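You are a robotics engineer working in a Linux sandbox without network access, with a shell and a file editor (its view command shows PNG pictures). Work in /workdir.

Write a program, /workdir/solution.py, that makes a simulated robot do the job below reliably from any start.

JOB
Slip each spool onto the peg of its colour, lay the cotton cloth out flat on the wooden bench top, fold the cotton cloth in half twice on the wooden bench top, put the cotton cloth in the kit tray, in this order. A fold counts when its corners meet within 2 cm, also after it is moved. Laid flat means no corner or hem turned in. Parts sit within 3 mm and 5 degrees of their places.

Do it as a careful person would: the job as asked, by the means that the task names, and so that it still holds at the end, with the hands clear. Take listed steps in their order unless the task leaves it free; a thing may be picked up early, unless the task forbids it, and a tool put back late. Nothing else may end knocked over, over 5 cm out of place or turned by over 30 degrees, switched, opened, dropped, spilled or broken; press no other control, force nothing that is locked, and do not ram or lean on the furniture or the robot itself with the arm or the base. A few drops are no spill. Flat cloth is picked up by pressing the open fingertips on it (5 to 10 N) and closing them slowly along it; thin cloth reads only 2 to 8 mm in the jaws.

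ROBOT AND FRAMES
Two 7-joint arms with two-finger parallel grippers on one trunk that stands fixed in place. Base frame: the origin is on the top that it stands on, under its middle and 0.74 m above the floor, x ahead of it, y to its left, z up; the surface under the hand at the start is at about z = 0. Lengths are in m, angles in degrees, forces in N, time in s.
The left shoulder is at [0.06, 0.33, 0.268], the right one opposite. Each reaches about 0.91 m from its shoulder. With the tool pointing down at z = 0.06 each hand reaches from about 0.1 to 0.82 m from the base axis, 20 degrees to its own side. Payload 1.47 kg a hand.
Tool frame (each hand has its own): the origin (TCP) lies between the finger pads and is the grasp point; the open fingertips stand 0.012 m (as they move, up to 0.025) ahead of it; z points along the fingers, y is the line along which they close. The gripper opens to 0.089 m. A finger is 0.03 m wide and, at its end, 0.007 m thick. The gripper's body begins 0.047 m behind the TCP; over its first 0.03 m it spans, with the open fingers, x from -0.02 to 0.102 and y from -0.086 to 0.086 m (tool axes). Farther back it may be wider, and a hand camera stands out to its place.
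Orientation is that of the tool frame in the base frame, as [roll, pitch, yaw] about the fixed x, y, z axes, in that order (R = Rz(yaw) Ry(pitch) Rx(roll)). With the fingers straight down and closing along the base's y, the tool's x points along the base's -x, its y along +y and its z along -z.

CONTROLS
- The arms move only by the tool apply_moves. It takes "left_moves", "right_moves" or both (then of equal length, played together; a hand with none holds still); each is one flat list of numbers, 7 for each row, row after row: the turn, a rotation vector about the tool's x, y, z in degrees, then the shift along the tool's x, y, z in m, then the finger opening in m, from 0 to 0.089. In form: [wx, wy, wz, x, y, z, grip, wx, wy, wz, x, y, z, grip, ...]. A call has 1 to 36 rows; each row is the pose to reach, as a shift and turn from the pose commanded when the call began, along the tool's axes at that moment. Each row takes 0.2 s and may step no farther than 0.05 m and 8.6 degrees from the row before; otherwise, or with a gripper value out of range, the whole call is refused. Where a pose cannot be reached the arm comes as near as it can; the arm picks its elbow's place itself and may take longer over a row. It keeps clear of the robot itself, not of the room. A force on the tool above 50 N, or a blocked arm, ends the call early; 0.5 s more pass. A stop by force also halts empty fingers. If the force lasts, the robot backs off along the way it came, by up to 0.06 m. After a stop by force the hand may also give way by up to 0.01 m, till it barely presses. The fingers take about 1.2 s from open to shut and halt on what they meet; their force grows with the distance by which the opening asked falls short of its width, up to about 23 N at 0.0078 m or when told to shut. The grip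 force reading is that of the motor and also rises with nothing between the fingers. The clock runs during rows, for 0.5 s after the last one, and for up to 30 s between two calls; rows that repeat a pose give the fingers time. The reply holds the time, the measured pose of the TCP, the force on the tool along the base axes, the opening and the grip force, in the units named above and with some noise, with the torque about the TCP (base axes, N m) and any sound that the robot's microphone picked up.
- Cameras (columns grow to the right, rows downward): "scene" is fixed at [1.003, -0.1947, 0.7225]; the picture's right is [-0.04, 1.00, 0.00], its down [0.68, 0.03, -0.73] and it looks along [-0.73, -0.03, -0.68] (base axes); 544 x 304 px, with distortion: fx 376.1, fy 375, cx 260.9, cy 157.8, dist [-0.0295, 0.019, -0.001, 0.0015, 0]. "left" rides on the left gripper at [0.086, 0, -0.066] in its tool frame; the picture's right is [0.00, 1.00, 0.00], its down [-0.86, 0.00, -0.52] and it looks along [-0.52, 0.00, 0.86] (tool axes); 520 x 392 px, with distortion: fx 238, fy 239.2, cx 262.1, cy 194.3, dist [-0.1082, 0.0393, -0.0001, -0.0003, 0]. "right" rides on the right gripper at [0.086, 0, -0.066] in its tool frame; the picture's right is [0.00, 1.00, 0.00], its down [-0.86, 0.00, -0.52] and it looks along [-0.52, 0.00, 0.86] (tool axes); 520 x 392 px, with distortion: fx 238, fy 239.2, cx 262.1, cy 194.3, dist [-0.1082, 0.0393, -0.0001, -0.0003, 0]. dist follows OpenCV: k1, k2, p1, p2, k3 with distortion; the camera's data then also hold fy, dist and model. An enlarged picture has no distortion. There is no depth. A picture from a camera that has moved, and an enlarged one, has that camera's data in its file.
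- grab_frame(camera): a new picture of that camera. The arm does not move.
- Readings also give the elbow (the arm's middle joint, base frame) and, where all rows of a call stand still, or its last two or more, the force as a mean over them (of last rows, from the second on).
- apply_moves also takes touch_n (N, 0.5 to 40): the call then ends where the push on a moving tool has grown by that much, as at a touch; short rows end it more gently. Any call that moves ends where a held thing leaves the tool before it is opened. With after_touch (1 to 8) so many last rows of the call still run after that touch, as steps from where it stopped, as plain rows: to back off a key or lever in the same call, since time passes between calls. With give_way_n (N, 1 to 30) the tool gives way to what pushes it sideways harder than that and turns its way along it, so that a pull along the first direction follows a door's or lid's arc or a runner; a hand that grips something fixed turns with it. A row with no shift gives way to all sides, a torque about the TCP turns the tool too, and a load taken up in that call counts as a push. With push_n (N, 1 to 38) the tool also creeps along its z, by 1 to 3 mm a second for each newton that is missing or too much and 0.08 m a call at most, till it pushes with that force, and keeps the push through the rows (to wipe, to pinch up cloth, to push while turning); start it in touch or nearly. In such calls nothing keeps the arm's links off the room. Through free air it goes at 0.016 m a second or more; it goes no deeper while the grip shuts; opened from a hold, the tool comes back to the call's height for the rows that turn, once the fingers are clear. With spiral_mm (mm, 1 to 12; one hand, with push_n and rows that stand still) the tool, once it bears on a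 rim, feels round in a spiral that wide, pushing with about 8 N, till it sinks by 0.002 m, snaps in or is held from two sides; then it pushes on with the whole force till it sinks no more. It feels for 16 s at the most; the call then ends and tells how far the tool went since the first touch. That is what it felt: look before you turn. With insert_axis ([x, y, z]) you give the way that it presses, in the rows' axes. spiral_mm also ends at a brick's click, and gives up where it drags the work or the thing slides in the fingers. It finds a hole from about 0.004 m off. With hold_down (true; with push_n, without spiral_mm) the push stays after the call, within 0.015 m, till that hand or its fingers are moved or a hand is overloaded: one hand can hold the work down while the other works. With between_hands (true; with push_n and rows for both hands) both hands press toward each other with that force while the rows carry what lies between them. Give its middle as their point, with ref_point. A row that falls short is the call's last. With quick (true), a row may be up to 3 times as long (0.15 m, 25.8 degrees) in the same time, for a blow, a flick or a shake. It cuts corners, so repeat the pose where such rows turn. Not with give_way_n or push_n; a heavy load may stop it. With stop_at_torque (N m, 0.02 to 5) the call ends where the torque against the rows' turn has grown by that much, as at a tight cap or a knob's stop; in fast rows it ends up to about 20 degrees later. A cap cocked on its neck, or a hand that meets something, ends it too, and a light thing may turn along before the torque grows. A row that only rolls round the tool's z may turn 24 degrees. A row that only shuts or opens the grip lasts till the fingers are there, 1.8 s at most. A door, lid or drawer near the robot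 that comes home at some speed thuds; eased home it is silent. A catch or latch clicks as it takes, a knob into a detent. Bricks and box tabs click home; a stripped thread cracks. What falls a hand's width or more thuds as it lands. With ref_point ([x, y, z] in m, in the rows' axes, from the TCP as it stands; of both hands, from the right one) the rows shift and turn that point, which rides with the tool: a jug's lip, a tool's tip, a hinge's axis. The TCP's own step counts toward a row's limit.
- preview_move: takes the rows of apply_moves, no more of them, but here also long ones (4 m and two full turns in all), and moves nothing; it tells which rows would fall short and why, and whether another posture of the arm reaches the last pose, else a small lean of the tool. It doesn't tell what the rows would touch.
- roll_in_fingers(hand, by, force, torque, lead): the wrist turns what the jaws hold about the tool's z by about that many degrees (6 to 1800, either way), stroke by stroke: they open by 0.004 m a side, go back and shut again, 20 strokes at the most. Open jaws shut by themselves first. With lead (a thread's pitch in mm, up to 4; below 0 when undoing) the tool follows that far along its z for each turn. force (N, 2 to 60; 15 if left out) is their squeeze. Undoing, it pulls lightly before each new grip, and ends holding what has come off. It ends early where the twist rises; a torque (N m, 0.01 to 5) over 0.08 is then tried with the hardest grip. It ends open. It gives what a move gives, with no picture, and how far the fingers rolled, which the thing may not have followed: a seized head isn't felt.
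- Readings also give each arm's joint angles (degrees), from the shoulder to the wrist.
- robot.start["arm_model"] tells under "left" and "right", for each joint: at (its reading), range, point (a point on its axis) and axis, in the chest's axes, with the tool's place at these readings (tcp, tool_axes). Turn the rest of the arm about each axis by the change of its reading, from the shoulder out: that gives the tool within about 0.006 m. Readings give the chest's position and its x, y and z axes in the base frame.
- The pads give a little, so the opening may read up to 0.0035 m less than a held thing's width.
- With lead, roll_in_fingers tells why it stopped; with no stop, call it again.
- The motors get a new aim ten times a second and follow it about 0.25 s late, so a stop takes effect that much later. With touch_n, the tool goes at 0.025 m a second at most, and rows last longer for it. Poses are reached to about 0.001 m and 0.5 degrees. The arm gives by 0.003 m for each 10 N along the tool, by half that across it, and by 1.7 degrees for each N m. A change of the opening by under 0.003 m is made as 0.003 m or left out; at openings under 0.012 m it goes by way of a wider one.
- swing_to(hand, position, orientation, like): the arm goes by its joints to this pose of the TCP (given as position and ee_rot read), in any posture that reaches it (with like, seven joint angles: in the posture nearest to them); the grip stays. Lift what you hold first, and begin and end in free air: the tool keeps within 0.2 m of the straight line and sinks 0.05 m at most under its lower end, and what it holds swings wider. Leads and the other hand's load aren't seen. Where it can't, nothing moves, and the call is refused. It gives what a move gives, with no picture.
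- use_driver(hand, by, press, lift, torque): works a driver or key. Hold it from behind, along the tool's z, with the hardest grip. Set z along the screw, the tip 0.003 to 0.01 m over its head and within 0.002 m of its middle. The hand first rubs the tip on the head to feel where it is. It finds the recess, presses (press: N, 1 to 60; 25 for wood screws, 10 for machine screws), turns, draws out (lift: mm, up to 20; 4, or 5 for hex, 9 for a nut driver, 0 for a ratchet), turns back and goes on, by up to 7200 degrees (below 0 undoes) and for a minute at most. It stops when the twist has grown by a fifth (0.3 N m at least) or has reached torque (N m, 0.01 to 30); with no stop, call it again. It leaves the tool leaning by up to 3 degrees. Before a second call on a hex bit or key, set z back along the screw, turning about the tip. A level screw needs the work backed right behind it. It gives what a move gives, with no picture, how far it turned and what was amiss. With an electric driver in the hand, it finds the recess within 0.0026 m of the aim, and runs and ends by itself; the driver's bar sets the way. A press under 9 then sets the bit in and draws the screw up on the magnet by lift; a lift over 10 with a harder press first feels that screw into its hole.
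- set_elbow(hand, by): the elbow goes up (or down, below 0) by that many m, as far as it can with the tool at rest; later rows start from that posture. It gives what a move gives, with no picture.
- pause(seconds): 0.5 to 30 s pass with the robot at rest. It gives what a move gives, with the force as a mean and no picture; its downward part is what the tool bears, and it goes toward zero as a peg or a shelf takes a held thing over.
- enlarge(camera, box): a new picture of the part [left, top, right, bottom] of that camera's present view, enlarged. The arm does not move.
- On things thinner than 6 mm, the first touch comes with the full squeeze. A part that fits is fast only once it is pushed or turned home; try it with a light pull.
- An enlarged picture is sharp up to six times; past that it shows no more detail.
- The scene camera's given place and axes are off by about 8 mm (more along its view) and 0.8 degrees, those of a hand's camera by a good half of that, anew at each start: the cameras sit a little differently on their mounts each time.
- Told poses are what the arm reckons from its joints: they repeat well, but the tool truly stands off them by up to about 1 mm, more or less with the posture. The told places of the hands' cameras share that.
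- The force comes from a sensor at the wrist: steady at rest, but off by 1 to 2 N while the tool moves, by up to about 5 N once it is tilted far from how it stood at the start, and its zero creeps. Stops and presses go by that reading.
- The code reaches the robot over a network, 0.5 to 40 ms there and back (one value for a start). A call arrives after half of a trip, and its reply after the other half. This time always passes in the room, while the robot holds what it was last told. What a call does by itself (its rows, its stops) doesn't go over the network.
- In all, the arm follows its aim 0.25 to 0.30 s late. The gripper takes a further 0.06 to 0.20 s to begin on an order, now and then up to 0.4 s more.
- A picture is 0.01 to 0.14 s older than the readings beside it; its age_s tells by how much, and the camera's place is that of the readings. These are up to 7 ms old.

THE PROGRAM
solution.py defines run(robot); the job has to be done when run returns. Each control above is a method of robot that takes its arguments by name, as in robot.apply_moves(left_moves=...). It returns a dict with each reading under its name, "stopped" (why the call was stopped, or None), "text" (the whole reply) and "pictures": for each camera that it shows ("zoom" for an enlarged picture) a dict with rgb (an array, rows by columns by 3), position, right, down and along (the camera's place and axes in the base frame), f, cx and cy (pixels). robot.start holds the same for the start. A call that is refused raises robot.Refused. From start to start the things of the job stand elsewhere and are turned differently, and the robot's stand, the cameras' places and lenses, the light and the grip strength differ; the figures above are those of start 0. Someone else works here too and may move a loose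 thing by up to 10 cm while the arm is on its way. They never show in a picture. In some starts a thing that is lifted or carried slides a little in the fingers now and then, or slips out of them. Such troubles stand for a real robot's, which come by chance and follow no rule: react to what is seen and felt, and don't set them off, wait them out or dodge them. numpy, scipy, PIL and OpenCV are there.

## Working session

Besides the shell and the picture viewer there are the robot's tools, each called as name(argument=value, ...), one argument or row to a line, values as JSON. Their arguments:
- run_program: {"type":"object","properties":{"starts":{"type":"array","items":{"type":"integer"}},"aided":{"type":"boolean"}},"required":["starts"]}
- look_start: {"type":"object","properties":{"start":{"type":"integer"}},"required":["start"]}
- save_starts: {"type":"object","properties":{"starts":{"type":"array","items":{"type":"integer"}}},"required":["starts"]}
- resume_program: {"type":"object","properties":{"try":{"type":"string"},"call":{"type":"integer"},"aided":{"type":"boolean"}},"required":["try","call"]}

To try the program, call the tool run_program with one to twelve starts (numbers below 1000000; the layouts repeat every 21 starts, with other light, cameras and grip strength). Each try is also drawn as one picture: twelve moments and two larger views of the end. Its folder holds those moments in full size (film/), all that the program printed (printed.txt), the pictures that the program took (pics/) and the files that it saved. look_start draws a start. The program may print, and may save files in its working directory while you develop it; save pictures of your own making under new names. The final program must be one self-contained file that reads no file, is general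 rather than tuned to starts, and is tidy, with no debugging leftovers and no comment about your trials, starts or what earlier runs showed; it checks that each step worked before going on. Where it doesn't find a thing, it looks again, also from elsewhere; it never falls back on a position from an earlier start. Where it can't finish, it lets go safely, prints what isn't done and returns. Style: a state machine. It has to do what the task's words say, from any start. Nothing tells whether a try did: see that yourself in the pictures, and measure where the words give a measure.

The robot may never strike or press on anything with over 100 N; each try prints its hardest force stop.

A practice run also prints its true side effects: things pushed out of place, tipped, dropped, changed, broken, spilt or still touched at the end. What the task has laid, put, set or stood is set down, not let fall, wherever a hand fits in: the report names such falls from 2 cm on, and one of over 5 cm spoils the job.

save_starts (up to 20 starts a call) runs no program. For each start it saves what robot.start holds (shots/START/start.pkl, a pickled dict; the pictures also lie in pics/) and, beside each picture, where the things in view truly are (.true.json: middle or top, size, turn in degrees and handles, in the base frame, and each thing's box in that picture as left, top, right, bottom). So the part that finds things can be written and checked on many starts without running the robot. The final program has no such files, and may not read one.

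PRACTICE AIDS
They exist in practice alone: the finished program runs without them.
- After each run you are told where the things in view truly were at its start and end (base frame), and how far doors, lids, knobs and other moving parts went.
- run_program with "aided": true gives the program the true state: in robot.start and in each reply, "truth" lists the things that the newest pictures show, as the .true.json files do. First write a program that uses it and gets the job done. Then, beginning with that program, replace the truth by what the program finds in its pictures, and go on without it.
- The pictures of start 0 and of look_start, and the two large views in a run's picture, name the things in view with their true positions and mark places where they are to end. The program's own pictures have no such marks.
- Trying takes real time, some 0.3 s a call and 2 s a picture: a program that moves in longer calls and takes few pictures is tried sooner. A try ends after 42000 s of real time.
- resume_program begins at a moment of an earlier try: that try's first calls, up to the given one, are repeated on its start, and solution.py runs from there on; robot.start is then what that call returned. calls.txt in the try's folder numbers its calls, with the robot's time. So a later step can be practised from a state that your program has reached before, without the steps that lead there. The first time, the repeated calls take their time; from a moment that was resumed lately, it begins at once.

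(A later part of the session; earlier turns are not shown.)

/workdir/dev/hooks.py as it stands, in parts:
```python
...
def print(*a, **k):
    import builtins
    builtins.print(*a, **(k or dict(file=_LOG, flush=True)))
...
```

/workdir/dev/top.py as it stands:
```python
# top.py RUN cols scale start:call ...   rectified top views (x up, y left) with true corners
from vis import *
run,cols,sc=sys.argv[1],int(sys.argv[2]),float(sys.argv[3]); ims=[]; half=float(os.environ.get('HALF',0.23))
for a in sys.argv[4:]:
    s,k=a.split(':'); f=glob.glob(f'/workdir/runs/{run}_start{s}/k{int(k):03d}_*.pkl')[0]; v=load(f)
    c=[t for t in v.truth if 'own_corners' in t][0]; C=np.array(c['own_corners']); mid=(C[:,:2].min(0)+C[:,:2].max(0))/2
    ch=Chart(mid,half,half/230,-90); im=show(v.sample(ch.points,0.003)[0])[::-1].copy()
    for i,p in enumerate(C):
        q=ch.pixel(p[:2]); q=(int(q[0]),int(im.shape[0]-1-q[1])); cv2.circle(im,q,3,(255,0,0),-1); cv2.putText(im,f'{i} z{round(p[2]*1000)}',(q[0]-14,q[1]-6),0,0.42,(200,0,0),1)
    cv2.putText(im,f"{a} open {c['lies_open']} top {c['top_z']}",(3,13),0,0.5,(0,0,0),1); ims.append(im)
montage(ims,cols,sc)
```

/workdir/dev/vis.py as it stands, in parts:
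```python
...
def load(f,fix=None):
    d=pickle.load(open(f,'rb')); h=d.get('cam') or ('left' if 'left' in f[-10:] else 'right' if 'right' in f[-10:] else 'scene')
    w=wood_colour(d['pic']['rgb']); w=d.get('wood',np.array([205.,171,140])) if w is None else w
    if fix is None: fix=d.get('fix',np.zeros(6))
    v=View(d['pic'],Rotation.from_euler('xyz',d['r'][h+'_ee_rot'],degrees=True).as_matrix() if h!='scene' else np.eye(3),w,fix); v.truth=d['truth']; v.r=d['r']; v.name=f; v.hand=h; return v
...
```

```bash
cd /workdir; for s in 7 13 16 17 23 29; do echo "=== $s"; grep -B12 '^GATHER' runs/027_start$s/log.txt | grep -E 'gf=|GATHER' | awk '/push_n/{c++} {print}' | grep -E 'w=0.0[01]|GATHER' | sed -E 's/ j=\[.*\]//; s/ t=[0-9.]+//' | cut -c1-150 | awk '/GATHER/{print substr($0,1,14); n=0; next} {n++; if(n<=6) print}'; done; sed -n 1,200p dev/e20.py | grep -n -A28 'def fold2'
```

```text
=== 7
  [219] l p=[0.4013, -0.0634, 0.0294] o=[-112, -4, -10] F=[0.5, -0.5, 7.9] w=0.0198 gf=5.0 push_n=7 
  [219] r p=[0.3544, -0.1753, 0.0273] o=[68, 1, 2] F=[-0.4, 0.2, 6.7] w=0.0175 gf=2.2 push_n=7 
  [220] l p=[0.3985, -0.0641, 0.0291] o=[-112, -5, -10] F=[-1.5, -1.7, 6.0] w=0.0034 gf=28.1  
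  [220] r p=[0.3532, -0.176, 0.0271] o=[68, 1, 3] F=[1.1, 1.6, 1.7] w=0.0061 gf=3.6  
  [221] l p=[0.3985, -0.0626, 0.0377] o=[-112, -5, -10] F=[-0.1, -2.3, 0.2] w=0.0034 gf=28.1  
  [221] r p=[0.3526, -0.1758, 0.0378] o=[68, 1, 3] F=[0.9, 1.5, -0.8] w=0.0061 gf=2.9  
GATHER ({'left
=== 13
  [196] l p=[0.4133, 0.0377, 0.0286] o=[-112, -4, -10] F=[0.2, -0.4, 8.7] w=0.0185 gf=1.0 push_n=7 
  [196] r p=[0.3658, -0.0733, 0.0276] o=[68, 1, 2] F=[-0.4, 0.4, 6.8] w=0.0185 gf=1.2 push_n=7 
  [197] l p=[0.4124, 0.0382, 0.0288] o=[-112, -5, -10] F=[0.0, -1.0, 3.3] w=0.0033 gf=11.4  
  [197] r p=[0.3651, -0.0743, 0.0271] o=[68, 1, 3] F=[0.8, 0.9, 2.6] w=0.002 gf=28.1  
  [198] l p=[0.412, 0.0392, 0.0397] o=[-112, -5, -10] F=[0.8, -0.2, 0.1] w=0.0029 gf=11.2  
  [198] r p=[0.3646, -0.0743, 0.0382] o=[68, 1, 3] F=[0.0, 0.4, 0.1] w=0.002 gf=27.7  
GATHER failed 
  [300] l p=[0.4124, 0.0375, 0.0293] o=[-112, -4, -10] F=[-0.5, -0.5, 6.4] w=0.0185 gf=1.2 push_n=7 
  [300] r p=[0.3673, -0.0741, 0.0277] o=[68, 1, 2] F=[0.2, 0.6, 6.3] w=0.0165 gf=1.4 push_n=7 
  [301] l p=[0.412, 0.0371, 0.0293] o=[-112, -4, -10] F=[-0.6, -1.3, 4.5] w=0.0128 gf=27.1  
  [301] r p=[0.3662, -0.0749, 0.0276] o=[68, 1, 3] F=[-0.2, 1.7, 2.9] w=0.0033 gf=4.8  
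  [302] l p=[0.4121, 0.0382, 0.0392] o=[-112, -4, -10] F=[0.6, -0.8, 0.2] w=0.0128 gf=26.8  
  [302] r p=[0.3658, -0.0756, 0.0384] o=[68, 1, 3] F=[0.4, 0.8, -0.1] w=0.0029 gf=4.2  
GATHER failed 
  [321] l p=[0.4185, 0.0344, 0.0287] o=[-109, -4, -10] F=[-0.9, -0.5, 7.1] w=0.0185 gf=1.1 push_n=7 
  [321] r p=[0.3733, -0.0781, 0.0273] o=[71, 1, 3] F=[0.8, 0.4, 5.7] w=0.0165 gf=0.9 push_n=7 
  [322] l p=[0.4187, 0.0345, 0.0292] o=[-109, -4, -10] F=[0.9, -0.6, 2.8] w=0.0128 gf=25.6  
  [322] r p=[0.3723, -0.0791, 0.0278] o=[71, 1, 3] F=[0.1, 0.1, 3.0] w=0.0136 gf=22.6  
  [323] l p=[0.4178, 0.0348, 0.0395] o=[-109, -4, -10] F=[0.9, -0.3, 0.0] w=0.0123 gf=25.8  
  [323] r p=[0.372, -0.0796, 0.0384] o=[71, 1, 3] F=[0.0, 0.2, 0.0] w=0.0136 gf=22.9  
GATHER failed 
  [342] l p=[0.4263, 0.0329, 0.0292] o=[-110, -4, -10] F=[-0.3, -0.1, 6.3] w=0.018 gf=1.2 push_n=7 
  [342] r p=[0.3771, -0.0785, 0.0276] o=[70, 1, 3] F=[-1.0, 0.0, 8.5] w=0.0176 gf=1.2 push_n=7 
  [343] l p=[0.4255, 0.0332, 0.0288] o=[-110, -4, -10] F=[0.4, -0.8, 3.0] w=0.004 gf=3.6  
  [343] r p=[0.3767, -0.0789, 0.0273] o=[70, 1, 3] F=[-0.7, 1.0, 4.0] w=0.0048 gf=3.5  
  [344] l p=[0.4255, 0.0334, 0.0396] o=[-110, -4, -10] F=[0.4, -0.8, -0.1] w=0.0024 gf=27.8  
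  [344] r p=[0.3764, -0.0803, 0.0381] o=[70, 1, 3] F=[0.6, 1.0, -0.1] w=0.0033 gf=28.3  
GATHER failed 
=== 16
  [160] l p=[0.401, 0.0574, 0.0286] o=[-113, -5, -10] F=[1.4, -0.2, 7.6] w=0.0187 gf=2.0 push_n=7 
  [160] r p=[0.3521, -0.0536, 0.0275] o=[67, 1, 3] F=[-0.9, 1.4, 5.4] w=0.0175 gf=0.8 push_n=7 
  [161] l p=[0.3994, 0.0586, 0.0281] o=[-113, -5, -10] F=[-0.2, -0.8, 4.2] w=0.002 gf=7.1  
  [161] r p=[0.3516, -0.055, 0.0272] o=[66, 1, 3] F=[-0.9, 0.0, 2.3] w=0.002 gf=27.8  
  [162] l p=[0.3984, 0.0592, 0.0385] o=[-113, -5, -10] F=[0.1, 0.3, 0.1] w=0.002 gf=8.0  
  [162] r p=[0.3511, -0.0553, 0.0381] o=[66, 1, 3] F=[-0.2, 0.2, -0.7] w=0.002 gf=28.2  
GATHER failed 
  [181] l p=[0.4057, 0.0577, 0.0287] o=[-112, -4, -10] F=[1.1, -0.1, 8.2] w=0.0179 gf=1.1 push_n=7 
  [181] r p=[0.3549, -0.0526, 0.0273] o=[68, 1, 3] F=[0.3, 0.3, 7.1] w=0.0183 gf=0.1 push_n=7 
  [182] l p=[0.4032, 0.0585, 0.0283] o=[-112, -5, -10] F=[0.2, -0.2, 4.0] w=0.0027 gf=27.7  
  [182] r p=[0.3539, -0.0535, 0.0274] o=[68, 1, 3] F=[0.4, 0.6, 2.3] w=0.0023 gf=10.6  
  [183] l p=[0.402, 0.0599, 0.0382] o=[-112, -5, -10] F=[0.0, 0.4, -0.1] w=0.0027 gf=28.4  
  [183] r p=[0.3533, -0.0542, 0.0379] o=[68, 1, 2] F=[-0.2, 0.2, -0.6] w=0.0023 gf=10.3  
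GATHER failed 
  [253] l p=[0.3998, 0.0578, 0.0284] o=[-112, -4, -10] F=[-0.1, 0.5, 6.2] w=0.0183 gf=2.3 push_n=7 
  [253] r p=[0.3535, -0.0541, 0.0276] o=[68, 1, 3] F=[1.4, 0.2, 5.7] w=0.0183 gf=1.4 push_n=7 
  [254] l p=[0.3989, 0.0584, 0.0281] o=[-112, -5, -10] F=[0.0, -0.9, 2.7] w=0.0035 gf=10.0  
  [254] r p=[0.3521, -0.0548, 0.0272] o=[68, 1, 3] F=[0.7, 1.3, 2.5] w=0.0047 gf=18.5  
  [255] l p=[0.3989, 0.0584, 0.039] o=[-112, -5, -10] F=[-0.1, 0.0, 0.0] w=0.0035 gf=10.3  
  [255] r p=[0.3514, -0.055, 0.0381] o=[68, 1, 3] F=[0.3, 0.4, -0.2] w=0.0047 gf=19.1  
GATHER ({'left
=== 17
  [210] l p=[0.3953, 0.0487, 0.0286] o=[-97, -1, -11] F=[0.5, -0.3, 7.7] w=0.0197 gf=3.8 push_n=7 
  [210] r p=[0.3777, -0.0702, 0.028] o=[83, 0, 3] F=[-0.9, 0.1, 8.2] w=0.0185 gf=1.4 push_n=7 
  [211] l p=[0.3941, 0.0473, 0.0309] o=[-97, -1, -11] F=[-0.8, -3.9, 5.9] w=0.0041 gf=27.6  
  [211] r p=[0.3774, -0.0695, 0.0279] o=[83, 0, 3] F=[0.6, 2.8, 3.0] w=0.0024 gf=4.1  
  [212] l p=[0.3927, 0.048, 0.0393] o=[-97, -2, -11] F=[-0.3, -3.2, 0.7] w=0.0036 gf=27.9  
  [212] r p=[0.3768, -0.0699, 0.0376] o=[84, 0, 3] F=[0.6, 3.1, -0.5] w=0.0024 gf=4.0  
GATHER failed 
=== 23
  [190] l p=[0.4, 0.0575, 0.0285] o=[-112, -5, -10] F=[-1.2, -1.3, 6.5] w=0.016 gf=1.3 push_n=7 
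  [190] r p=[0.3577, -0.0548, 0.0273] o=[68, 1, 3] F=[0.5, 0.5, 5.7] w=0.0172 gf=0.4 push_n=7 
  [191] l p=[0.3986, 0.0573, 0.0284] o=[-112, -5, -10] F=[-1.3, -1.5, 3.1] w=0.0056 gf=18.1  
  [191] r p=[0.3567, -0.0563, 0.0273] o=[68, 1, 3] F=[0.8, 2.3, 1.8] w=0.0072 gf=6.5  
  [192] l p=[0.3987, 0.0578, 0.0392] o=[-112, -5, -10] F=[-1.6, -2.1, 0.3] w=0.004 gf=28.5  
  [192] r p=[0.3567, -0.056, 0.0384] o=[68, 1, 3] F=[1.0, 2.4, -0.1] w=0.0068 gf=6.2  
GATHER ({'left
=== 29
  [156] l p=[0.4001, 0.0548, 0.029] o=[-112, -4, -10] F=[0.3, -0.5, 5.9] w=0.0178 gf=0.7 push_n=7 
  [156] r p=[0.3528, -0.0551, 0.0275] o=[68, 1, 3] F=[0.5, 0.2, 5.7] w=0.0166 gf=0.4 push_n=7 
  [157] l p=[0.3988, 0.0556, 0.0283] o=[-112, -5, -10] F=[-0.2, -0.4, 3.8] w=0.0041 gf=2.7  
  [157] r p=[0.3508, -0.0563, 0.0271] o=[68, 1, 3] F=[-0.9, 0.1, 2.4] w=0.0019 gf=28.1  
  [158] l p=[0.3985, 0.0563, 0.0396] o=[-112, -5, -10] F=[0.0, -0.4, 0.7] w=0.0015 gf=27.5  
  [158] r p=[0.3502, -0.0565, 0.0383] o=[68, 1, 3] F=[-0.2, 0.5, -0.4] w=0.0019 gf=28.2  
GATHER failed 
```

```bash
cd /workdir; cat dev/e20.py | sed -n 60,135p | cut -c1-260; sed -n '/STATE fold_twice/,/GATHER/p' runs/027_start29/log.txt | sed -E 's/ j=\[.*\]//' | cut -c1-140
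```

```text
            for att in range(2):
                lead,rest=ends(s); e=unit(lead[0]-lead[1]); n=perp(e); n*=-s*np.sign(n[0]); spots={}; yaws={}
                for i,h in enumerate(HANDS):
                    q,cl=spot(op+0.005*att,lead[i],-e*SIDE[h],n,0.004*att); y=bearing(e); spots[h]=(q,y); yaws[h]=90
                if not pinch(g,spots,op+0.005*att): break
                unpinch(g,HANDS,op)
            else: raise Trouble('no grip')
            if s<0: lay(g,yc,0.615,0.28,yaws,0.29,mode)
            else: lay(g,yc,0.225,0.555,yaws,0.29,mode)
            for h in HANDS: g.level(h)
            smooth(g,s,sf); show('laid2s')
        show('flat'); op=0.045
        for h in HANDS: g.level(h)
        for att in range(2):
            c=tcorners()[:,:2].copy()
            if type(robot).__name__!='Fake': c[1]=c[0]+c[2]-c[3]
            o=np.argsort(-c[:,1]); mids=[c[o[:2]].mean(0),c[o[2:]].mean(0)]; e=unit(mids[0]-mids[1]); spots={}; yaws={}
            for i,h in enumerate(HANDS):
                q=mids[i]-e*SIDE[h]*0.016; spots[h]=(q,bearing(e)+180); yaws[h]=90
            if not pinch(g,spots,op+0.005*att): break
            unpinch(g,HANDS,op)
        else: raise Trouble('no grip')
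        w=dist(spots['left'][0],spots['right'][0])-0.003; m0=(spots['left'][0]+spots['right'][0])/2; ph0=bearing(spots['left'][0]-spots['right'][0])
        t=towards(0); centre=np.array([0.45,-0.07])
        lay2(g,m0,ph0,centre+t*0.0875,90,t,w,0.155,-20,flip={'left':0,'right':180},splay=0,slope=0.3)
        g.move({h:[dict(grip=0.02),dict(by=[*(t*0.035),0.008],rows=3),dict(z=0.12,lean=(0,0),ease=True)] for h in HANDS})
        d=towards(90); expect(g,[[*(centre-t*0.0875+d*0.175*k),0] for k in (1,-1,-1,1)])
        show('fold1'); c=tcorners(); log('SPREAD fold1',round(1000*max(sorted(dist(a,b) for i,a in enumerate(c) for b in c[:i])[:2])))
        sp=11; mode2=('two','two','two','two','two','two','two','two','kink','kink','one','one')[V]; seed=(0.012,0.022)[V%2]; op2=(0.046,0.052)[V//2%2]-0.004*(V%2); ln=-20; F=7; log('VAR',mode2,seed,op2)
        c=tcorners()[:,:2]; ym=(c[:,1].min()+c[:,1].max())/2; xh=c[:,0].mean(); qh=np.array([xh+(0.018 if mode2=='one' else 0.024),ym]); qc=np.array([xh+0.150,(ym-0.07)/2]); e=d; n=towards(0); fl={'left':0,'right':0}; ph=0
        g.go({h:dict(p=[0.46,-0.08+SIDE[h]*0.17,0.2],lean=(0,0),grip=0.084,ease=True) for h in HANDS})
        for h in HANDS: g.level(h)
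        P=np.array([0.42,-0.20,0.22,ph-8,0,0,0.084]); g.swing('right',P,g.posture('right',P))
        m0=(qc+qh)/2; w=dist(qc,qh); c0=tcorners(); ph=bearing(qc-qh); log('PH',ph,qc,qh); hs=('right',) if mode2=='one' else HANDS
        if mode2=='one': sp=0
        only=lambda ways:{h:ways[h] for h in hs}
        def peek(tag,hs=('right',)):
            for h in hs: pic=zoom(g,h,[172,160,352,300],tag+h[0])
            dd=(tcorners()-c0)[:,:2]; k=notch(pic['rgb']); log('SKIM',tag,(dd@e*1000).round().tolist(),(dd@n*1000).round().tolist(),[(g.width(h),g.squeeze(h)) for h in HANDS],'notch',k); return k
        at=lambda z,grip:only(duo(m0,ph,w,z,key='tip',splay=sp,flip=fl,grip=grip))
        seq=lambda *st:{h:[s[h] for s in st] for h in hs}
        g.go(seq(duo(m0,ph,w+0.03,0.10,splay=sp+3,flip=fl),at(0.024,0.084)))
        for att in range(3):
            g.go(seq(at(0.012,0.084),at(0.006,0.084)))
            g.move({h:[dict(rows=6),dict(grip=0.084-seed-0.006*att)] for h in hs},push_n=F); peek('s')
            g.move(seq(at(0.022,0.080),at(0.026,op2),at(0.026,op2),at(0.014,op2),at(0.006,op2)))
            g.move({h:[dict(rows=6),dict(grip=op2-0.022)] for h in hs},push_n=F)
            if peek('a',hs)>27 or att==2: break
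            g.move({h:[dict(rows=2),dict(grip=op2+seed+0.004,rows=8)] for h in hs},push_n=F); peek('u')
            g.move(seq(at(0.02,op2+seed+0.004),at(0.02,0.084)))
        g.move({h:[dict(z=0.0045-fingertips(np.r_[g.pose(h)[:6],0.0])[2],rows=2),dict(grip=0.0)] for h in hs}); peek('b',hs)
        g.move({h:dict(by=[0,0,0.012],grip=0.0,rows=2) for h in hs}); peek('c')
        for h in HANDS: log('PINCH1',0,0,'w',g.width(h),g.squeeze(h))
        if mode2=='kink':
            g.go({'left':[dict(by=[0,0,-0.008]),dict(grip=0.03,rows=2),dict(by=[0.01,0,0.05]),dict(p=[0.52,0.12,0.2],lean=(0,0),ease=True)]}); hs=('right',); sp=0
        t=towards(90); end=np.array([0.39,0.06]); w-=0.001; top=0.19; kw=dict(splay=sp,flip=fl); zf=0.031
        path=[(0.285,top,0),(0.15,top-0.034,0),(0.10,top-0.058,0.15),(0.045,0.085,0.6),(0.015,zf+0.02,1),(0,zf,1)]; start=end-t*path[0][0]
        g.go(seq(duo(m0,ph,w,top+0.02,step=0.025,ease=True,**kw),duo(start,0,w,top+0.02,step=0.03,ease=True,**kw),duo(start,0,w,top+0.01,ease=True,rows=4,**kw))); show('hanging')
        g.go(seq(*[duo(end-t*s,0,w,hh,t*ln*k,step=0.022,ease=k<0.1,**kw) for s,hh,k in path])); spread('down2')
        centre=end-t*0.08; expect(g,[[*(centre-towards(0)*0.0875-t*0.0875),0]]*4); h=hs[0]; held=g.pose(h); up=-tool_axes(*held[3:6])[:,2]
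        g.move({h:[dict(grip=0.028),dict(by=-tool_axes(*g.pose(h)[3:6])[:,2]*0.04,rows=3),dict(z=0.12,lean=-SIDE[h]*towards(0)*12)] for h in hs})
        g.go({'left':dict(p=[0.46,0.16,0.2],lean=(0,0),ease=True)}); g.go({'right':dict(p=[0.42,-0.32,0.2],lean=(0,0),yaw=-50)}); g.level('left')
        g.go({'left':dict(p=[0.40,centre[1]+0.02,0.30],yaw=180,lean=(12,0),ease=True,grip=0.06)}); zoom(g,'left',[150,80,410,276],'fold2'); spread('fold2')
        if h=='left':
            opr=0.04; g.go({h:[dict(p=held[:3]+up*0.07,yaw=held[3],lean=held[4:6],grip=opr),dict(p=held[:3]+up*0.03)]})
            zt=max(held[2],0.002-fingertips(np.r_[held[:6],opr])[2]); g.go({h:dict(p=[*held[:2],zt],step=0.015)})
            g.move({h:[dict(rows=1),dict(grip=0.0,z=held[2]-0.001,rows=4),dict(rows=2)]})
            g.move({h:dict(by=[0,0,0.015],grip=0.0,rows=2)}); log('PINCH1',0,0,'w',g.width(h),g.squeeze(h))
            t=towards(60); end=np.array([0.49,0.10]); y=held[3]+15; P=lambda s,z:[*(end-t*s),z]
            g.go({h:[dict(p=P(0.2,0.29),yaw=y,lean=(0,0),step=0.03,ease=True),dict(p=P(0.36,0.28),step=0.03,ease=True),dict(rows=4)]}); spread('hangC')
            g.go({h:[dict(p=P(s,z),lean=-20*k*t,step=0.025,ease=k<0.1) for s,z,k in ((0.36,0.262,0),(0.2,0.222,0),(0.09,0.14,0.5),(0.02,0.06,1),(0,0.033,1))]}); spread('down3')
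            g.move({h:[dict(grip=0.03,rows=2),dict(by=[0,0,0.03],rows=2),dict(z=0.14,lean=(0,0))]})
            g.go({h:dict(p=[0.42,0.03,0.30],yaw=180,lean=(12,0),ease=True,grip=0.06)}); zoom(g,h,[150,80,410,276],'fold3'); spread('carried')
    except Trouble as e:
        import traceback; log('TROUBLE',e,traceback.format_exc().split('\n')[1])
    log('real',time.time()-Dev.t0)
STATE fold_twice t 267.4 real 1582
  [148] t=270.5 l swing p=[0.4063, 0.0664, 0.1597] o=[-112, -5, -12] F=[0.0, 0.1, 0.3] w=0.0884 gf=0.1  
  [149] t=274.8 r swing p=[0.351, -0.0688, 0.159] o=[68, 2, 5] F=[-0.8, -0.4, -0.4] w=0.0884 gf=0.2  
  [150] t=275.8 l p=[0.407, 0.0667, 0.0892] o=[-112, -5, -12] F=[0.2, -0.1, 0.1] w=0.0884 gf=0.0  
  [150] t=275.8 r p=[0.3509, -0.0685, 0.0883] o=[68, 2, 5] F=[-0.2, 0.0, -0.1] w=0.0884 gf=0.1  
  [153] t=278.1 l p=[0.4007, 0.0533, 0.0201] o=[-112, -4, -10] F=[-0.1, 0.2, 0.1] w=0.0884 gf=0.3  
  [153] t=278.1 r p=[0.3548, -0.0543, 0.0195] o=[68, 1, 3] F=[-0.5, -0.1, -0.1] w=0.0884 gf=0.1  
  [154] t=281.1 l p=[0.4037, 0.0504, 0.0219] o=[-112, -3, -10] F=[1.1, -1.3, 8.2] w=0.0677 gf=1.8 push_n=7 
  [154] t=281.1 r p=[0.3577, -0.0516, 0.0214] o=[68, 2, 3] F=[1.0, 1.2, 8.2] w=0.0681 gf=2.6 push_n=7 
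  [155] t=282.7 l p=[0.3996, 0.0566, 0.028] o=[-112, -5, -10] F=[-0.6, 0.2, 3.2] w=0.0396 gf=0.1  
  [155] t=282.7 r p=[0.3509, -0.0564, 0.0265] o=[68, 1, 2] F=[-1.2, -0.4, 3.4] w=0.0403 gf=0.1  
  [156] t=285.9 l p=[0.4001, 0.0548, 0.029] o=[-112, -4, -10] F=[0.3, -0.5, 5.9] w=0.0178 gf=0.7 push_n=7 
  [156] t=285.9 r p=[0.3528, -0.0551, 0.0275] o=[68, 1, 3] F=[0.5, 0.2, 5.7] w=0.0166 gf=0.4 push_n=7 
  [157] t=291.9 l p=[0.3988, 0.0556, 0.0283] o=[-112, -5, -10] F=[-0.2, -0.4, 3.8] w=0.0041 gf=2.7  
  [157] t=291.9 r p=[0.3508, -0.0563, 0.0271] o=[68, 1, 3] F=[-0.9, 0.1, 2.4] w=0.0019 gf=28.1  
  [158] t=293.4 l p=[0.3985, 0.0563, 0.0396] o=[-112, -5, -10] F=[0.0, -0.4, 0.7] w=0.0015 gf=27.5  
  [158] t=293.4 r p=[0.3502, -0.0565, 0.0383] o=[68, 1, 3] F=[-0.2, 0.5, -0.4] w=0.0019 gf=28.2  
  [159] t=294.9 l p=[0.4024, 0.0545, 0.0319] o=[-112, -4, -10] F=[-0.1, 0.1, 0.3] w=0.0196 gf=0.0  
  [159] t=294.9 r p=[0.3549, -0.0542, 0.0313] o=[68, 1, 3] F=[-0.3, -0.3, -0.1] w=0.02 gf=0.0  
  [160] t=298.5 l p=[0.4019, 0.0524, 0.0214] o=[-112, -4, -10] F=[0.2, 0.1, 3.3] w=0.0707 gf=0.0 push_n=7 
  [160] t=298.5 r p=[0.355, -0.0536, 0.0211] o=[68, 1, 3] F=[-1.0, -0.9, 4.9] w=0.0703 gf=1.1 push_n=7 
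GATHER failed ({'left': [400.2, 50.4], 'right': [354.4, -53.0]}, [(0.0707, 0.0), (0.0703, 1.1)])
```

```bash
cd /workdir/dev; HALF=0.14 python3 top.py 027 4 1 7:230 7:242 16:264 16:276 23:201 23:215 23:243 13:208
```

```text
(no output)
```

View /workdir/dev/v.png

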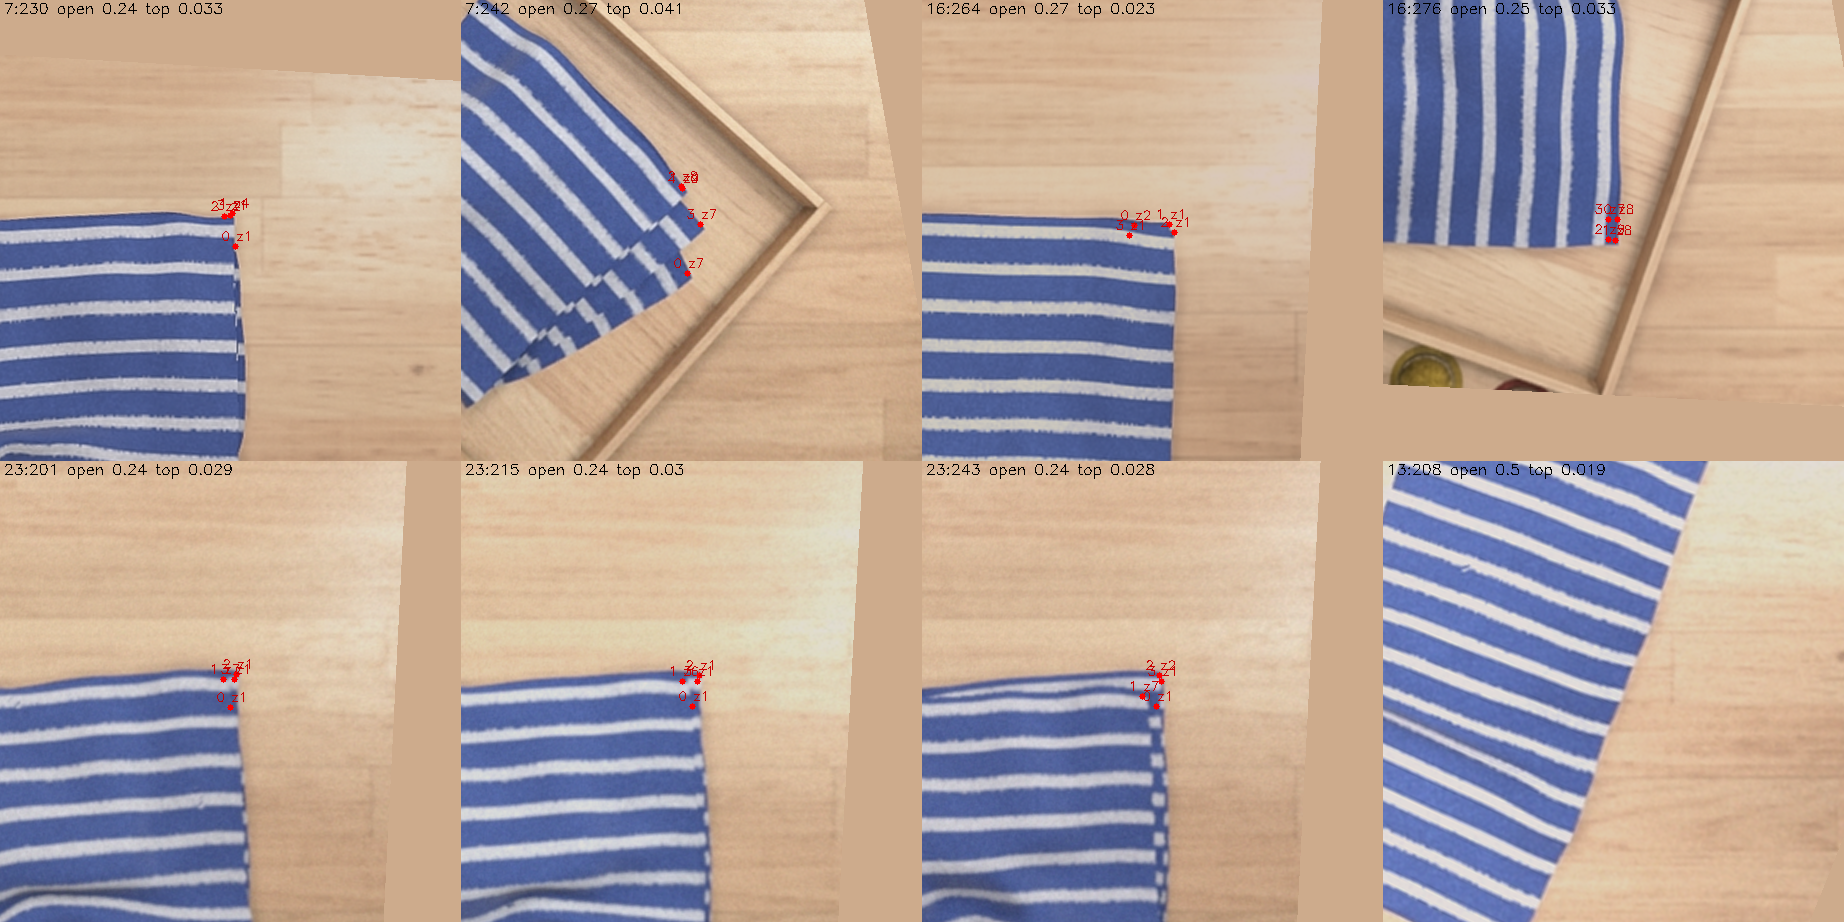

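```bash
cd /workdir/dev; sed -i "s/mid=(C\[:,:2\].min(0)+C\[:,:2\].max(0))\/2/mid=(C[:,:2].min(0)+C[:,:2].max(0))\/2 if c['lies_open']>0.7 else np.array(c['centre'][:2])/" top.py; HALF=0.14 python3 top.py 027 3 1 7:230 16:264 23:201 7:242 16:276 23:243; python3 -c "
from vis import *
v=load(glob.glob('/workdir/runs/027_start7/k230*')[0]); print([t for t in v.truth if 'own_corners' in t])" ; HALF=0.14 python3 top.py 027 3 1 7:230 16:264 23:201 7:242 16:276 23:243
```

```text
[{'name': 'cotton cloth', 'centre': [0.395, -0.087, 0.005], 'corners': [[0.484, -0.166, 0.004], [0.478, -0.008, 0.033], [0.316, -0.008, 0.014], [0.31, -0.167, 0.018]], 'top_z': 0.033, 'own_corners': [[0.464, -0.168, 0.001], [0.484, -0.166, 0.004], [0.482, -0.161, 0.002], [0.483, -0.165, 0.001]], 'lies_open': 0.24}]
```

View /workdir/dev/v.png

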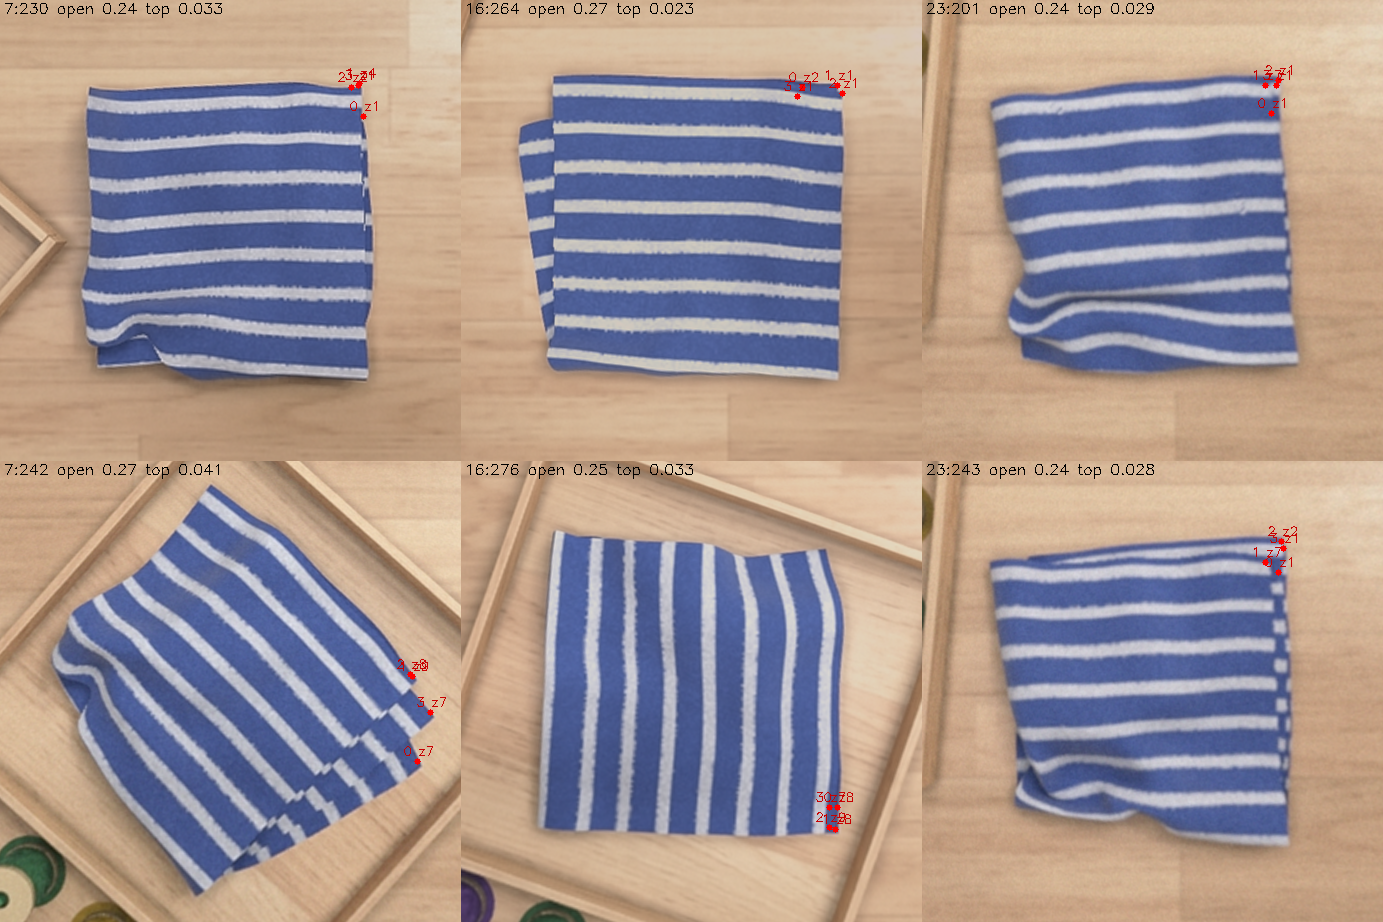

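```bash
cd /workdir; grep -n -A22 "log('VAR'" dev/e17.py | cut -c1-230 | head -40; for s in $(ls -d runs/023_start*); do grep -hE '^(VAR|SKIM|SPREAD)' $s/log.txt | cut -c1-150 | tr '\n' ';' | sed 's/SKIM//g; s/SPREAD//g; s/\.0\b//g; s/(0/(/g' | cut -c1-620; echo; done
```

```text
80:        sp=9; op2,mid2,sh=((.066,0,.003),(.066,0,0),(.058,0,0),(.075,.035,0),(.066,.026,0),(.085,.045,0))[V//2]; ln=(-20,-38)[V%2]; ins=0.020; F=7; log('VAR',op2,mid2,sh,ln)
81-        c=tcorners()[:,:2]; order=np.argsort(-c@d); e=unit(c[order[:2]].mean(0)-c[order[2:]].mean(0)); n=-perp(e); hem=c.mean(0)-e*sh; ph=bearing(n); fl={'left':0,'right':0}
82-        g.go({h:dict(p=[0.46,-0.08+SIDE[h]*0.17,0.2],lean=(0,0),grip=op2,ease=True) for h in HANDS})
83-        for h in HANDS: g.level(h)
84-        P=np.array([0.42,-0.20,0.22,ph-8,0,0,op2]); g.swing('right',P,g.posture('right',P))
85-        qc=hem+n*(0.175-ins); qh=hem+n*ins; m0=(qc+qh)/2; w=dist(qc,qh); c0=tcorners()
86-        def peek(tag,hs=('right',)):
87-            for h in hs: zoom(g,h,[172,160,352,300],tag+h[0])
88-            dd=(tcorners()-c0)[:,:2]; log('SKIM',tag,(dd@e*1000).round().tolist(),(dd@n*1000).round().tolist(),[(g.width(h),g.squeeze(h)) for h in HANDS])
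89-        g.go(chain(duo(m0,ph,w+0.03,0.10,splay=sp+3,flip=fl),duo(m0,ph,w,0.024,key='tip',splay=sp,flip=fl),duo(m0,ph,w,0.007,key='tip',splay=sp,flip=fl)))
90-        g.move({h:[dict(rows=6),dict(grip=mid2)] for h in HANDS},push_n=F); peek('a',HANDS)
91-        if mid2:
92-            zs={h:0.0015-fingertips(np.r_[g.pose(h)[:6],0.0])[2]+0.0015 for h in HANDS}
93-            g.move({h:[dict(z=zs[h]+0.001,rows=2),dict(grip=0.0)] for h in HANDS}); peek('b')
94-        g.move({h:dict(by=[0,0,0.006],grip=0.0,rows=2) for h in HANDS})
95-        for _ in range(2):
96-            bad=[h for h in HANDS if g.width(h)>0.009]
97-            if not bad: break
98-            peek('j'); g.move({h:[dict(grip=0.028),dict(by=[0,0,-0.003],rows=2)] for h in bad}); peek('o'); g.move({h:[dict(rows=1),dict(grip=0.0)] for h in bad}); peek('r'); g.move({h:dict(by=[0,0,0.003],grip=0.0,rows=2) for h
99-        for h in HANDS: log('PINCH1',0,0,'w',g.width(h),g.squeeze(h))
100-        t=towards(90); centre=np.array([0.42,-0.03]); hang=0.148
101-        lay2(g,m0,ph,centre+t*(0.0875-0.01),0,t,w-0.001,hang,ln,zf=0.031,splay=sp,slope=slope,flip=fl); spread('down2'); peek('d')
102-        expect(g,[[*(centre-towards(0)*0.0875-t*0.0875),0]]*4); h='left'; held=g.pose(h); up=-tool_axes(*held[3:6])[:,2]
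 fold1 10;VAR 0.058 0 0 -20; a [-40, 26, 24, -21] [-9, -6, -4, 4] [(.0112, 25.4), (.0035, 3.9)]; j [-44, 23, 22, -21] [-14, -5, -4, 4] [(.0112, 25.5), (.0021, 28)]; o [-43, 23, 21, -20] [-15, -5, -4, 3] [(.0283, 0), (.0021, 28)]; r [-44, 23, 21, -21] [-14, -4, -3, 4] [(.0119, 27.9), (.0021, 27.7)]; j [-43, 23, 21, -20] [-14, -4, -3, 4] [(.0115, 27.8), (.0021, 27.8)]; o [-44, 22, 20, -20] [-17, -5, -3, 1] [(.028, 0.6), (.0021, 27.1)]; r [-44, 22, 20, -21] [-15, -3, -2, 3] [(.0123, 24.1), (.0021, 28.1)]; down2 182; d [-203, 130, 67, -176] [-55, -34, 106, 125] [(.0119, 23.1), (.0021, 28)]; u [-202, 131, 67, -175] [-

 fold1 10;VAR 0.058 0 0 -38; a [-40, 24, 15, -22] [-8, -9, -6, 1] [(.0029, 28), (.0032, 6.3)]; down2 114; d [-216, 127, 80, -229] [-37, -44, 57, 53] [(.0029, 27.9), (.0024, 4.6)]; u [-216, 127, 80, -229] [-37, -44, 57, 52] [(.0275, 0), (.0285, 0)]; fold2 115; g [-216, 127, 80, -229] [-37, -44, 57, 52] [(.0397, 0.2), (.0285, 0)]; h [-216, 127, 80, -229] [-38, -45, 57, 52] [(.0024, 28.2), (.0285, 0.1)]; lifted 116; mid 135; down3 148; carried 148;

 fold1 15;VAR 0.075 0.035 0 -20; a [-20, 22, 22, -19] [4, -2, -3, 4] [(.0345, 1.2), (.0348, 1.3)]; b [-36, 36, 35, -33] [2, -4, -6, 2] [(.0107, 25), (.0032, 5)]; down2 47; d [-196, 151, 119, -202] [-35, -43, -23, -31] [(.0032, 27.9), (.0035, 5.6)]; u [-196, 150, 119, -202] [-35, -44, -24, -31] [(.0285, 0.1), (.0275, 0)]; fold2 47; g [-196, 150, 119, -202] [-35, -44, -24, -31] [(.04, 0.1), (.0275, 0.1)]; h [-198, 148, 117, -205] [-41, -49, -31, -36] [(.0027, 27.2), (.0275, 0.1)]; lifted 48; mid 49; down3 45; carried 45;

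 fold1 15;VAR 0.075 0.035 0 -38; a [-21, 22, 22, -16] [5, -1, -2, 6] [(.0324, 1.8), (.0343, 1.7)]; b [-34, 33, 26, -29] [-1, 4, 7, -0] [(.0065, 17.1), (.0031, 5.4)]; down2 45; d [-199, 142, 123, -203] [-29, -36, -10, -32] [(.006, 16.7), (.0031, 6)]; u [-199, 141, 122, -204] [-29, -36, -11, -32] [(.0281, 0), (.0283, 0.1)]; fold2 46; g [-199, 141, 122, -204] [-29, -36, -11, -32] [(.0396, 0.1), (.0283, 0)]; h [-200, 140, 122, -204] [-29, -36, -11, -32] [(.0029, 22), (.0283, 0.1)]; lifted 46; mid 44; down3 44; carried 44;

 fold1 16;VAR 0.066 0.026 0 -20; a [-17, 24, 23, -17] [4, -2, -3, 3] [(.0276, 2.8), (.0248, 1.3)]; b [-27, 32, 31, -25] [7, 4, 3, 6] [(.0037, 22.5), (.0136, 21.3)]; j [-29, 26, 27, -25] [6, 4, 5, 7] [(.0031, 21.9), (.0136, 21.6)]; o [-28, 26, 27, -25] [8, 5, 5, 8] [(.0031, 21.4), (.0276, 0.1)]; r [-28, 26, 27, -24] [8, 4, 5, 9] [(.0031, 21.4), (.0133, 22)]; j [-28, 26, 27, -24] [8, 4, 5, 9] [(.0031, 22.1), (.0133, 22.1)]; o [-28, 26, 27, -24] [8, 5, 5, 9] [(.0031, 22.1), (.0279, 0.1)]; r [-40, 38, 40, -32] [-6, -8, -10, -1] [(.0031, 21.8), (.0037, 21.5)]; down2 29; d [-199, 157, 162, -196] [-43, -57, -64, -36] [(

 fold1 11;VAR 0.066 0 0.003 -20; a [-43, 35, 27, -25] [-6, -12, -14, 5] [(.0027, 27.7), (.0044, 17.2)]; down2 34; d [-195, 158, 141, -207] [-48, -54, -64, -31] [(.0032, 27.8), (.0032, 27.9)]; u [-197, 156, 139, -209] [-47, -54, -64, -30] [(.0281, 0.1), (.0281, 0)]; fold2 35; g [-197, 156, 139, -209] [-47, -54, -64, -30] [(.0396, 0), (.0281, 0.1)]; h [-197, 155, 138, -209] [-47, -54, -63, -30] [(.0036, 8.6), (.0281, 0)]; lifted 34; mid 36; down3 36; carried 36;

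 fold1 10;VAR 0.066 0.026 0 -38; a [-21, 23, 23, -20] [3, -1, -3, 2] [(.0256, 2.1), (.0244, 1.4)]; b [-37, 20, 15, -28] [-4, 10, 12, 1] [(.0048, 7.3), (.0036, 4)]; down2 34; d [-205, 139, 120, -202] [-45, -41, -42, -39] [(.0044, 6.5), (.0036, 5.1)]; u [-205, 137, 118, -202] [-45, -41, -41, -38] [(.0283, 0.1), (.0283, 0.1)]; fold2 36; g [-205, 137, 118, -202] [-45, -41, -41, -38] [(.0404, 0), (.0283, 0)]; h [-205, 137, 119, -202] [-46, -42, -41, -39] [(.0023, 28.5), (.0283, 0.2)]; lifted 35; mid 40; down3 38; carried 38;

 fold1 16;VAR 0.085 0.045 0 -20; a [-21, 23, 24, -17] [7, -3, -4, 9] [(.0429, 1.4), (.0442, 0.9)]; b [-44, 36, 28, -30] [10, -2, 2, 18] [(.0045, 7.1), (.0032, 7.2)]; down2 61; d [-187, 148, 139, -211] [-76, -33, -26, -54] [(.0045, 6.1), (.0035, 8.2)]; u [-188, 148, 138, -211] [-76, -33, -25, -54] [(.0285, 0), (.0275, 0)]; fold2 62; g [-188, 148, 138, -211] [-76, -33, -25, -54] [(.0397, 0), (.0275, 0)]; h [-188, 148, 138, -211] [-76, -33, -25, -54] [(.0029, 28.5), (.0275, 0)]; lifted 62; mid 60; down3 61; carried 61;

 fold1 8;VAR 0.085 0.045 0 -38; a [-20, 24, 22, -18] [4, -2, -1, 5] [(.0449, 1.7), (.0449, 1.2)]; b [-38, 41, 25, -29] [3, -1, 5, 6] [(.0053, 18.3), (.0106, 23.3)]; down2 72; d [-193, 133, 104, -212] [-46, -33, -9, -34] [(.005, 17.1), (.0033, 4.7)]; u [-185, 136, 107, -208] [-50, -37, -14, -38] [(.0281, 0.1), (.0284, 0.1)]; fold2 76; g [-185, 136, 107, -208] [-50, -37, -14, -38] [(.0396, 0.1), (.0284, 0)]; h [-185, 136, 107, -208] [-51, -38, -16, -39] [(.0023, 26.3), (.0284, 0.1)]; lifted 76; mid 61; down3 59; carried 59;

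 fold1 9;VAR 0.066 0 0.003 -38; a [-30, 33, 24, -25] [3, -5, -4, 4] [(.0041, 10.4), (.0067, 10.1)]; down2 53; d [-204, 150, 109, -212] [-48, -59, -44, -38] [(.0035, 11), (.0024, 28.2)]; u [-204, 149, 109, -213] [-48, -59, -44, -38] [(.0275, 0.1), (.0275, 0)]; fold2 51; g [-204, 149, 109, -213] [-48, -59, -44, -38] [(.0397, 0.1), (.0275, 0)]; h [-204, 150, 108, -213] [-49, -60, -46, -39] [(.0016, 27.9), (.0275, 0.1)]; lifted 52; mid 51; down3 51; carried 52;

 fold1 17;VAR 0.066 0 0 -20; a [-36, 35, 36, -32] [-1, 0, -1, -0] [(.0044, 9.3), (.0032, 12.2)]; down2 28; d [-193, 157, 148, -193] [-48, -61, -61, -41] [(.0044, 10.2), (.0032, 27.9)]; u [-194, 154, 146, -194] [-49, -62, -61, -41] [(.0284, 0), (.0284, 0.1)]; fold2 28; g [-194, 154, 146, -194] [-49, -62, -61, -41] [(.0396, 0), (.0284, 0.1)]; h [-194, 153, 146, -194] [-48, -61, -60, -41] [(.0032, 28), (.0284, 0)]; lifted 28; mid 29; down3 31; carried 31;

 fold1 15;VAR 0.066 0 0 -38; a [-32, 25, 19, -29] [-1, -2, -1, 1] [(.0044, 8), (.0039, 5.8)]; down2 45; d [-207, 132, 108, -216] [-44, -53, -47, -37] [(.0039, 7.5), (.0032, 3.6)]; u [-207, 131, 108, -216] [-44, -53, -47, -37] [(.0281, 0.1), (.0281, 0.1)]; fold2 45; g [-207, 131, 108, -216] [-44, -53, -47, -37] [(.0405, 0), (.0281, 0)]; h [-208, 131, 108, -216] [-44, -53, -47, -38] [(.0023, 27), (.0281, 0.1)]; lifted 45; mid 45; down3 42; carried 41;
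```

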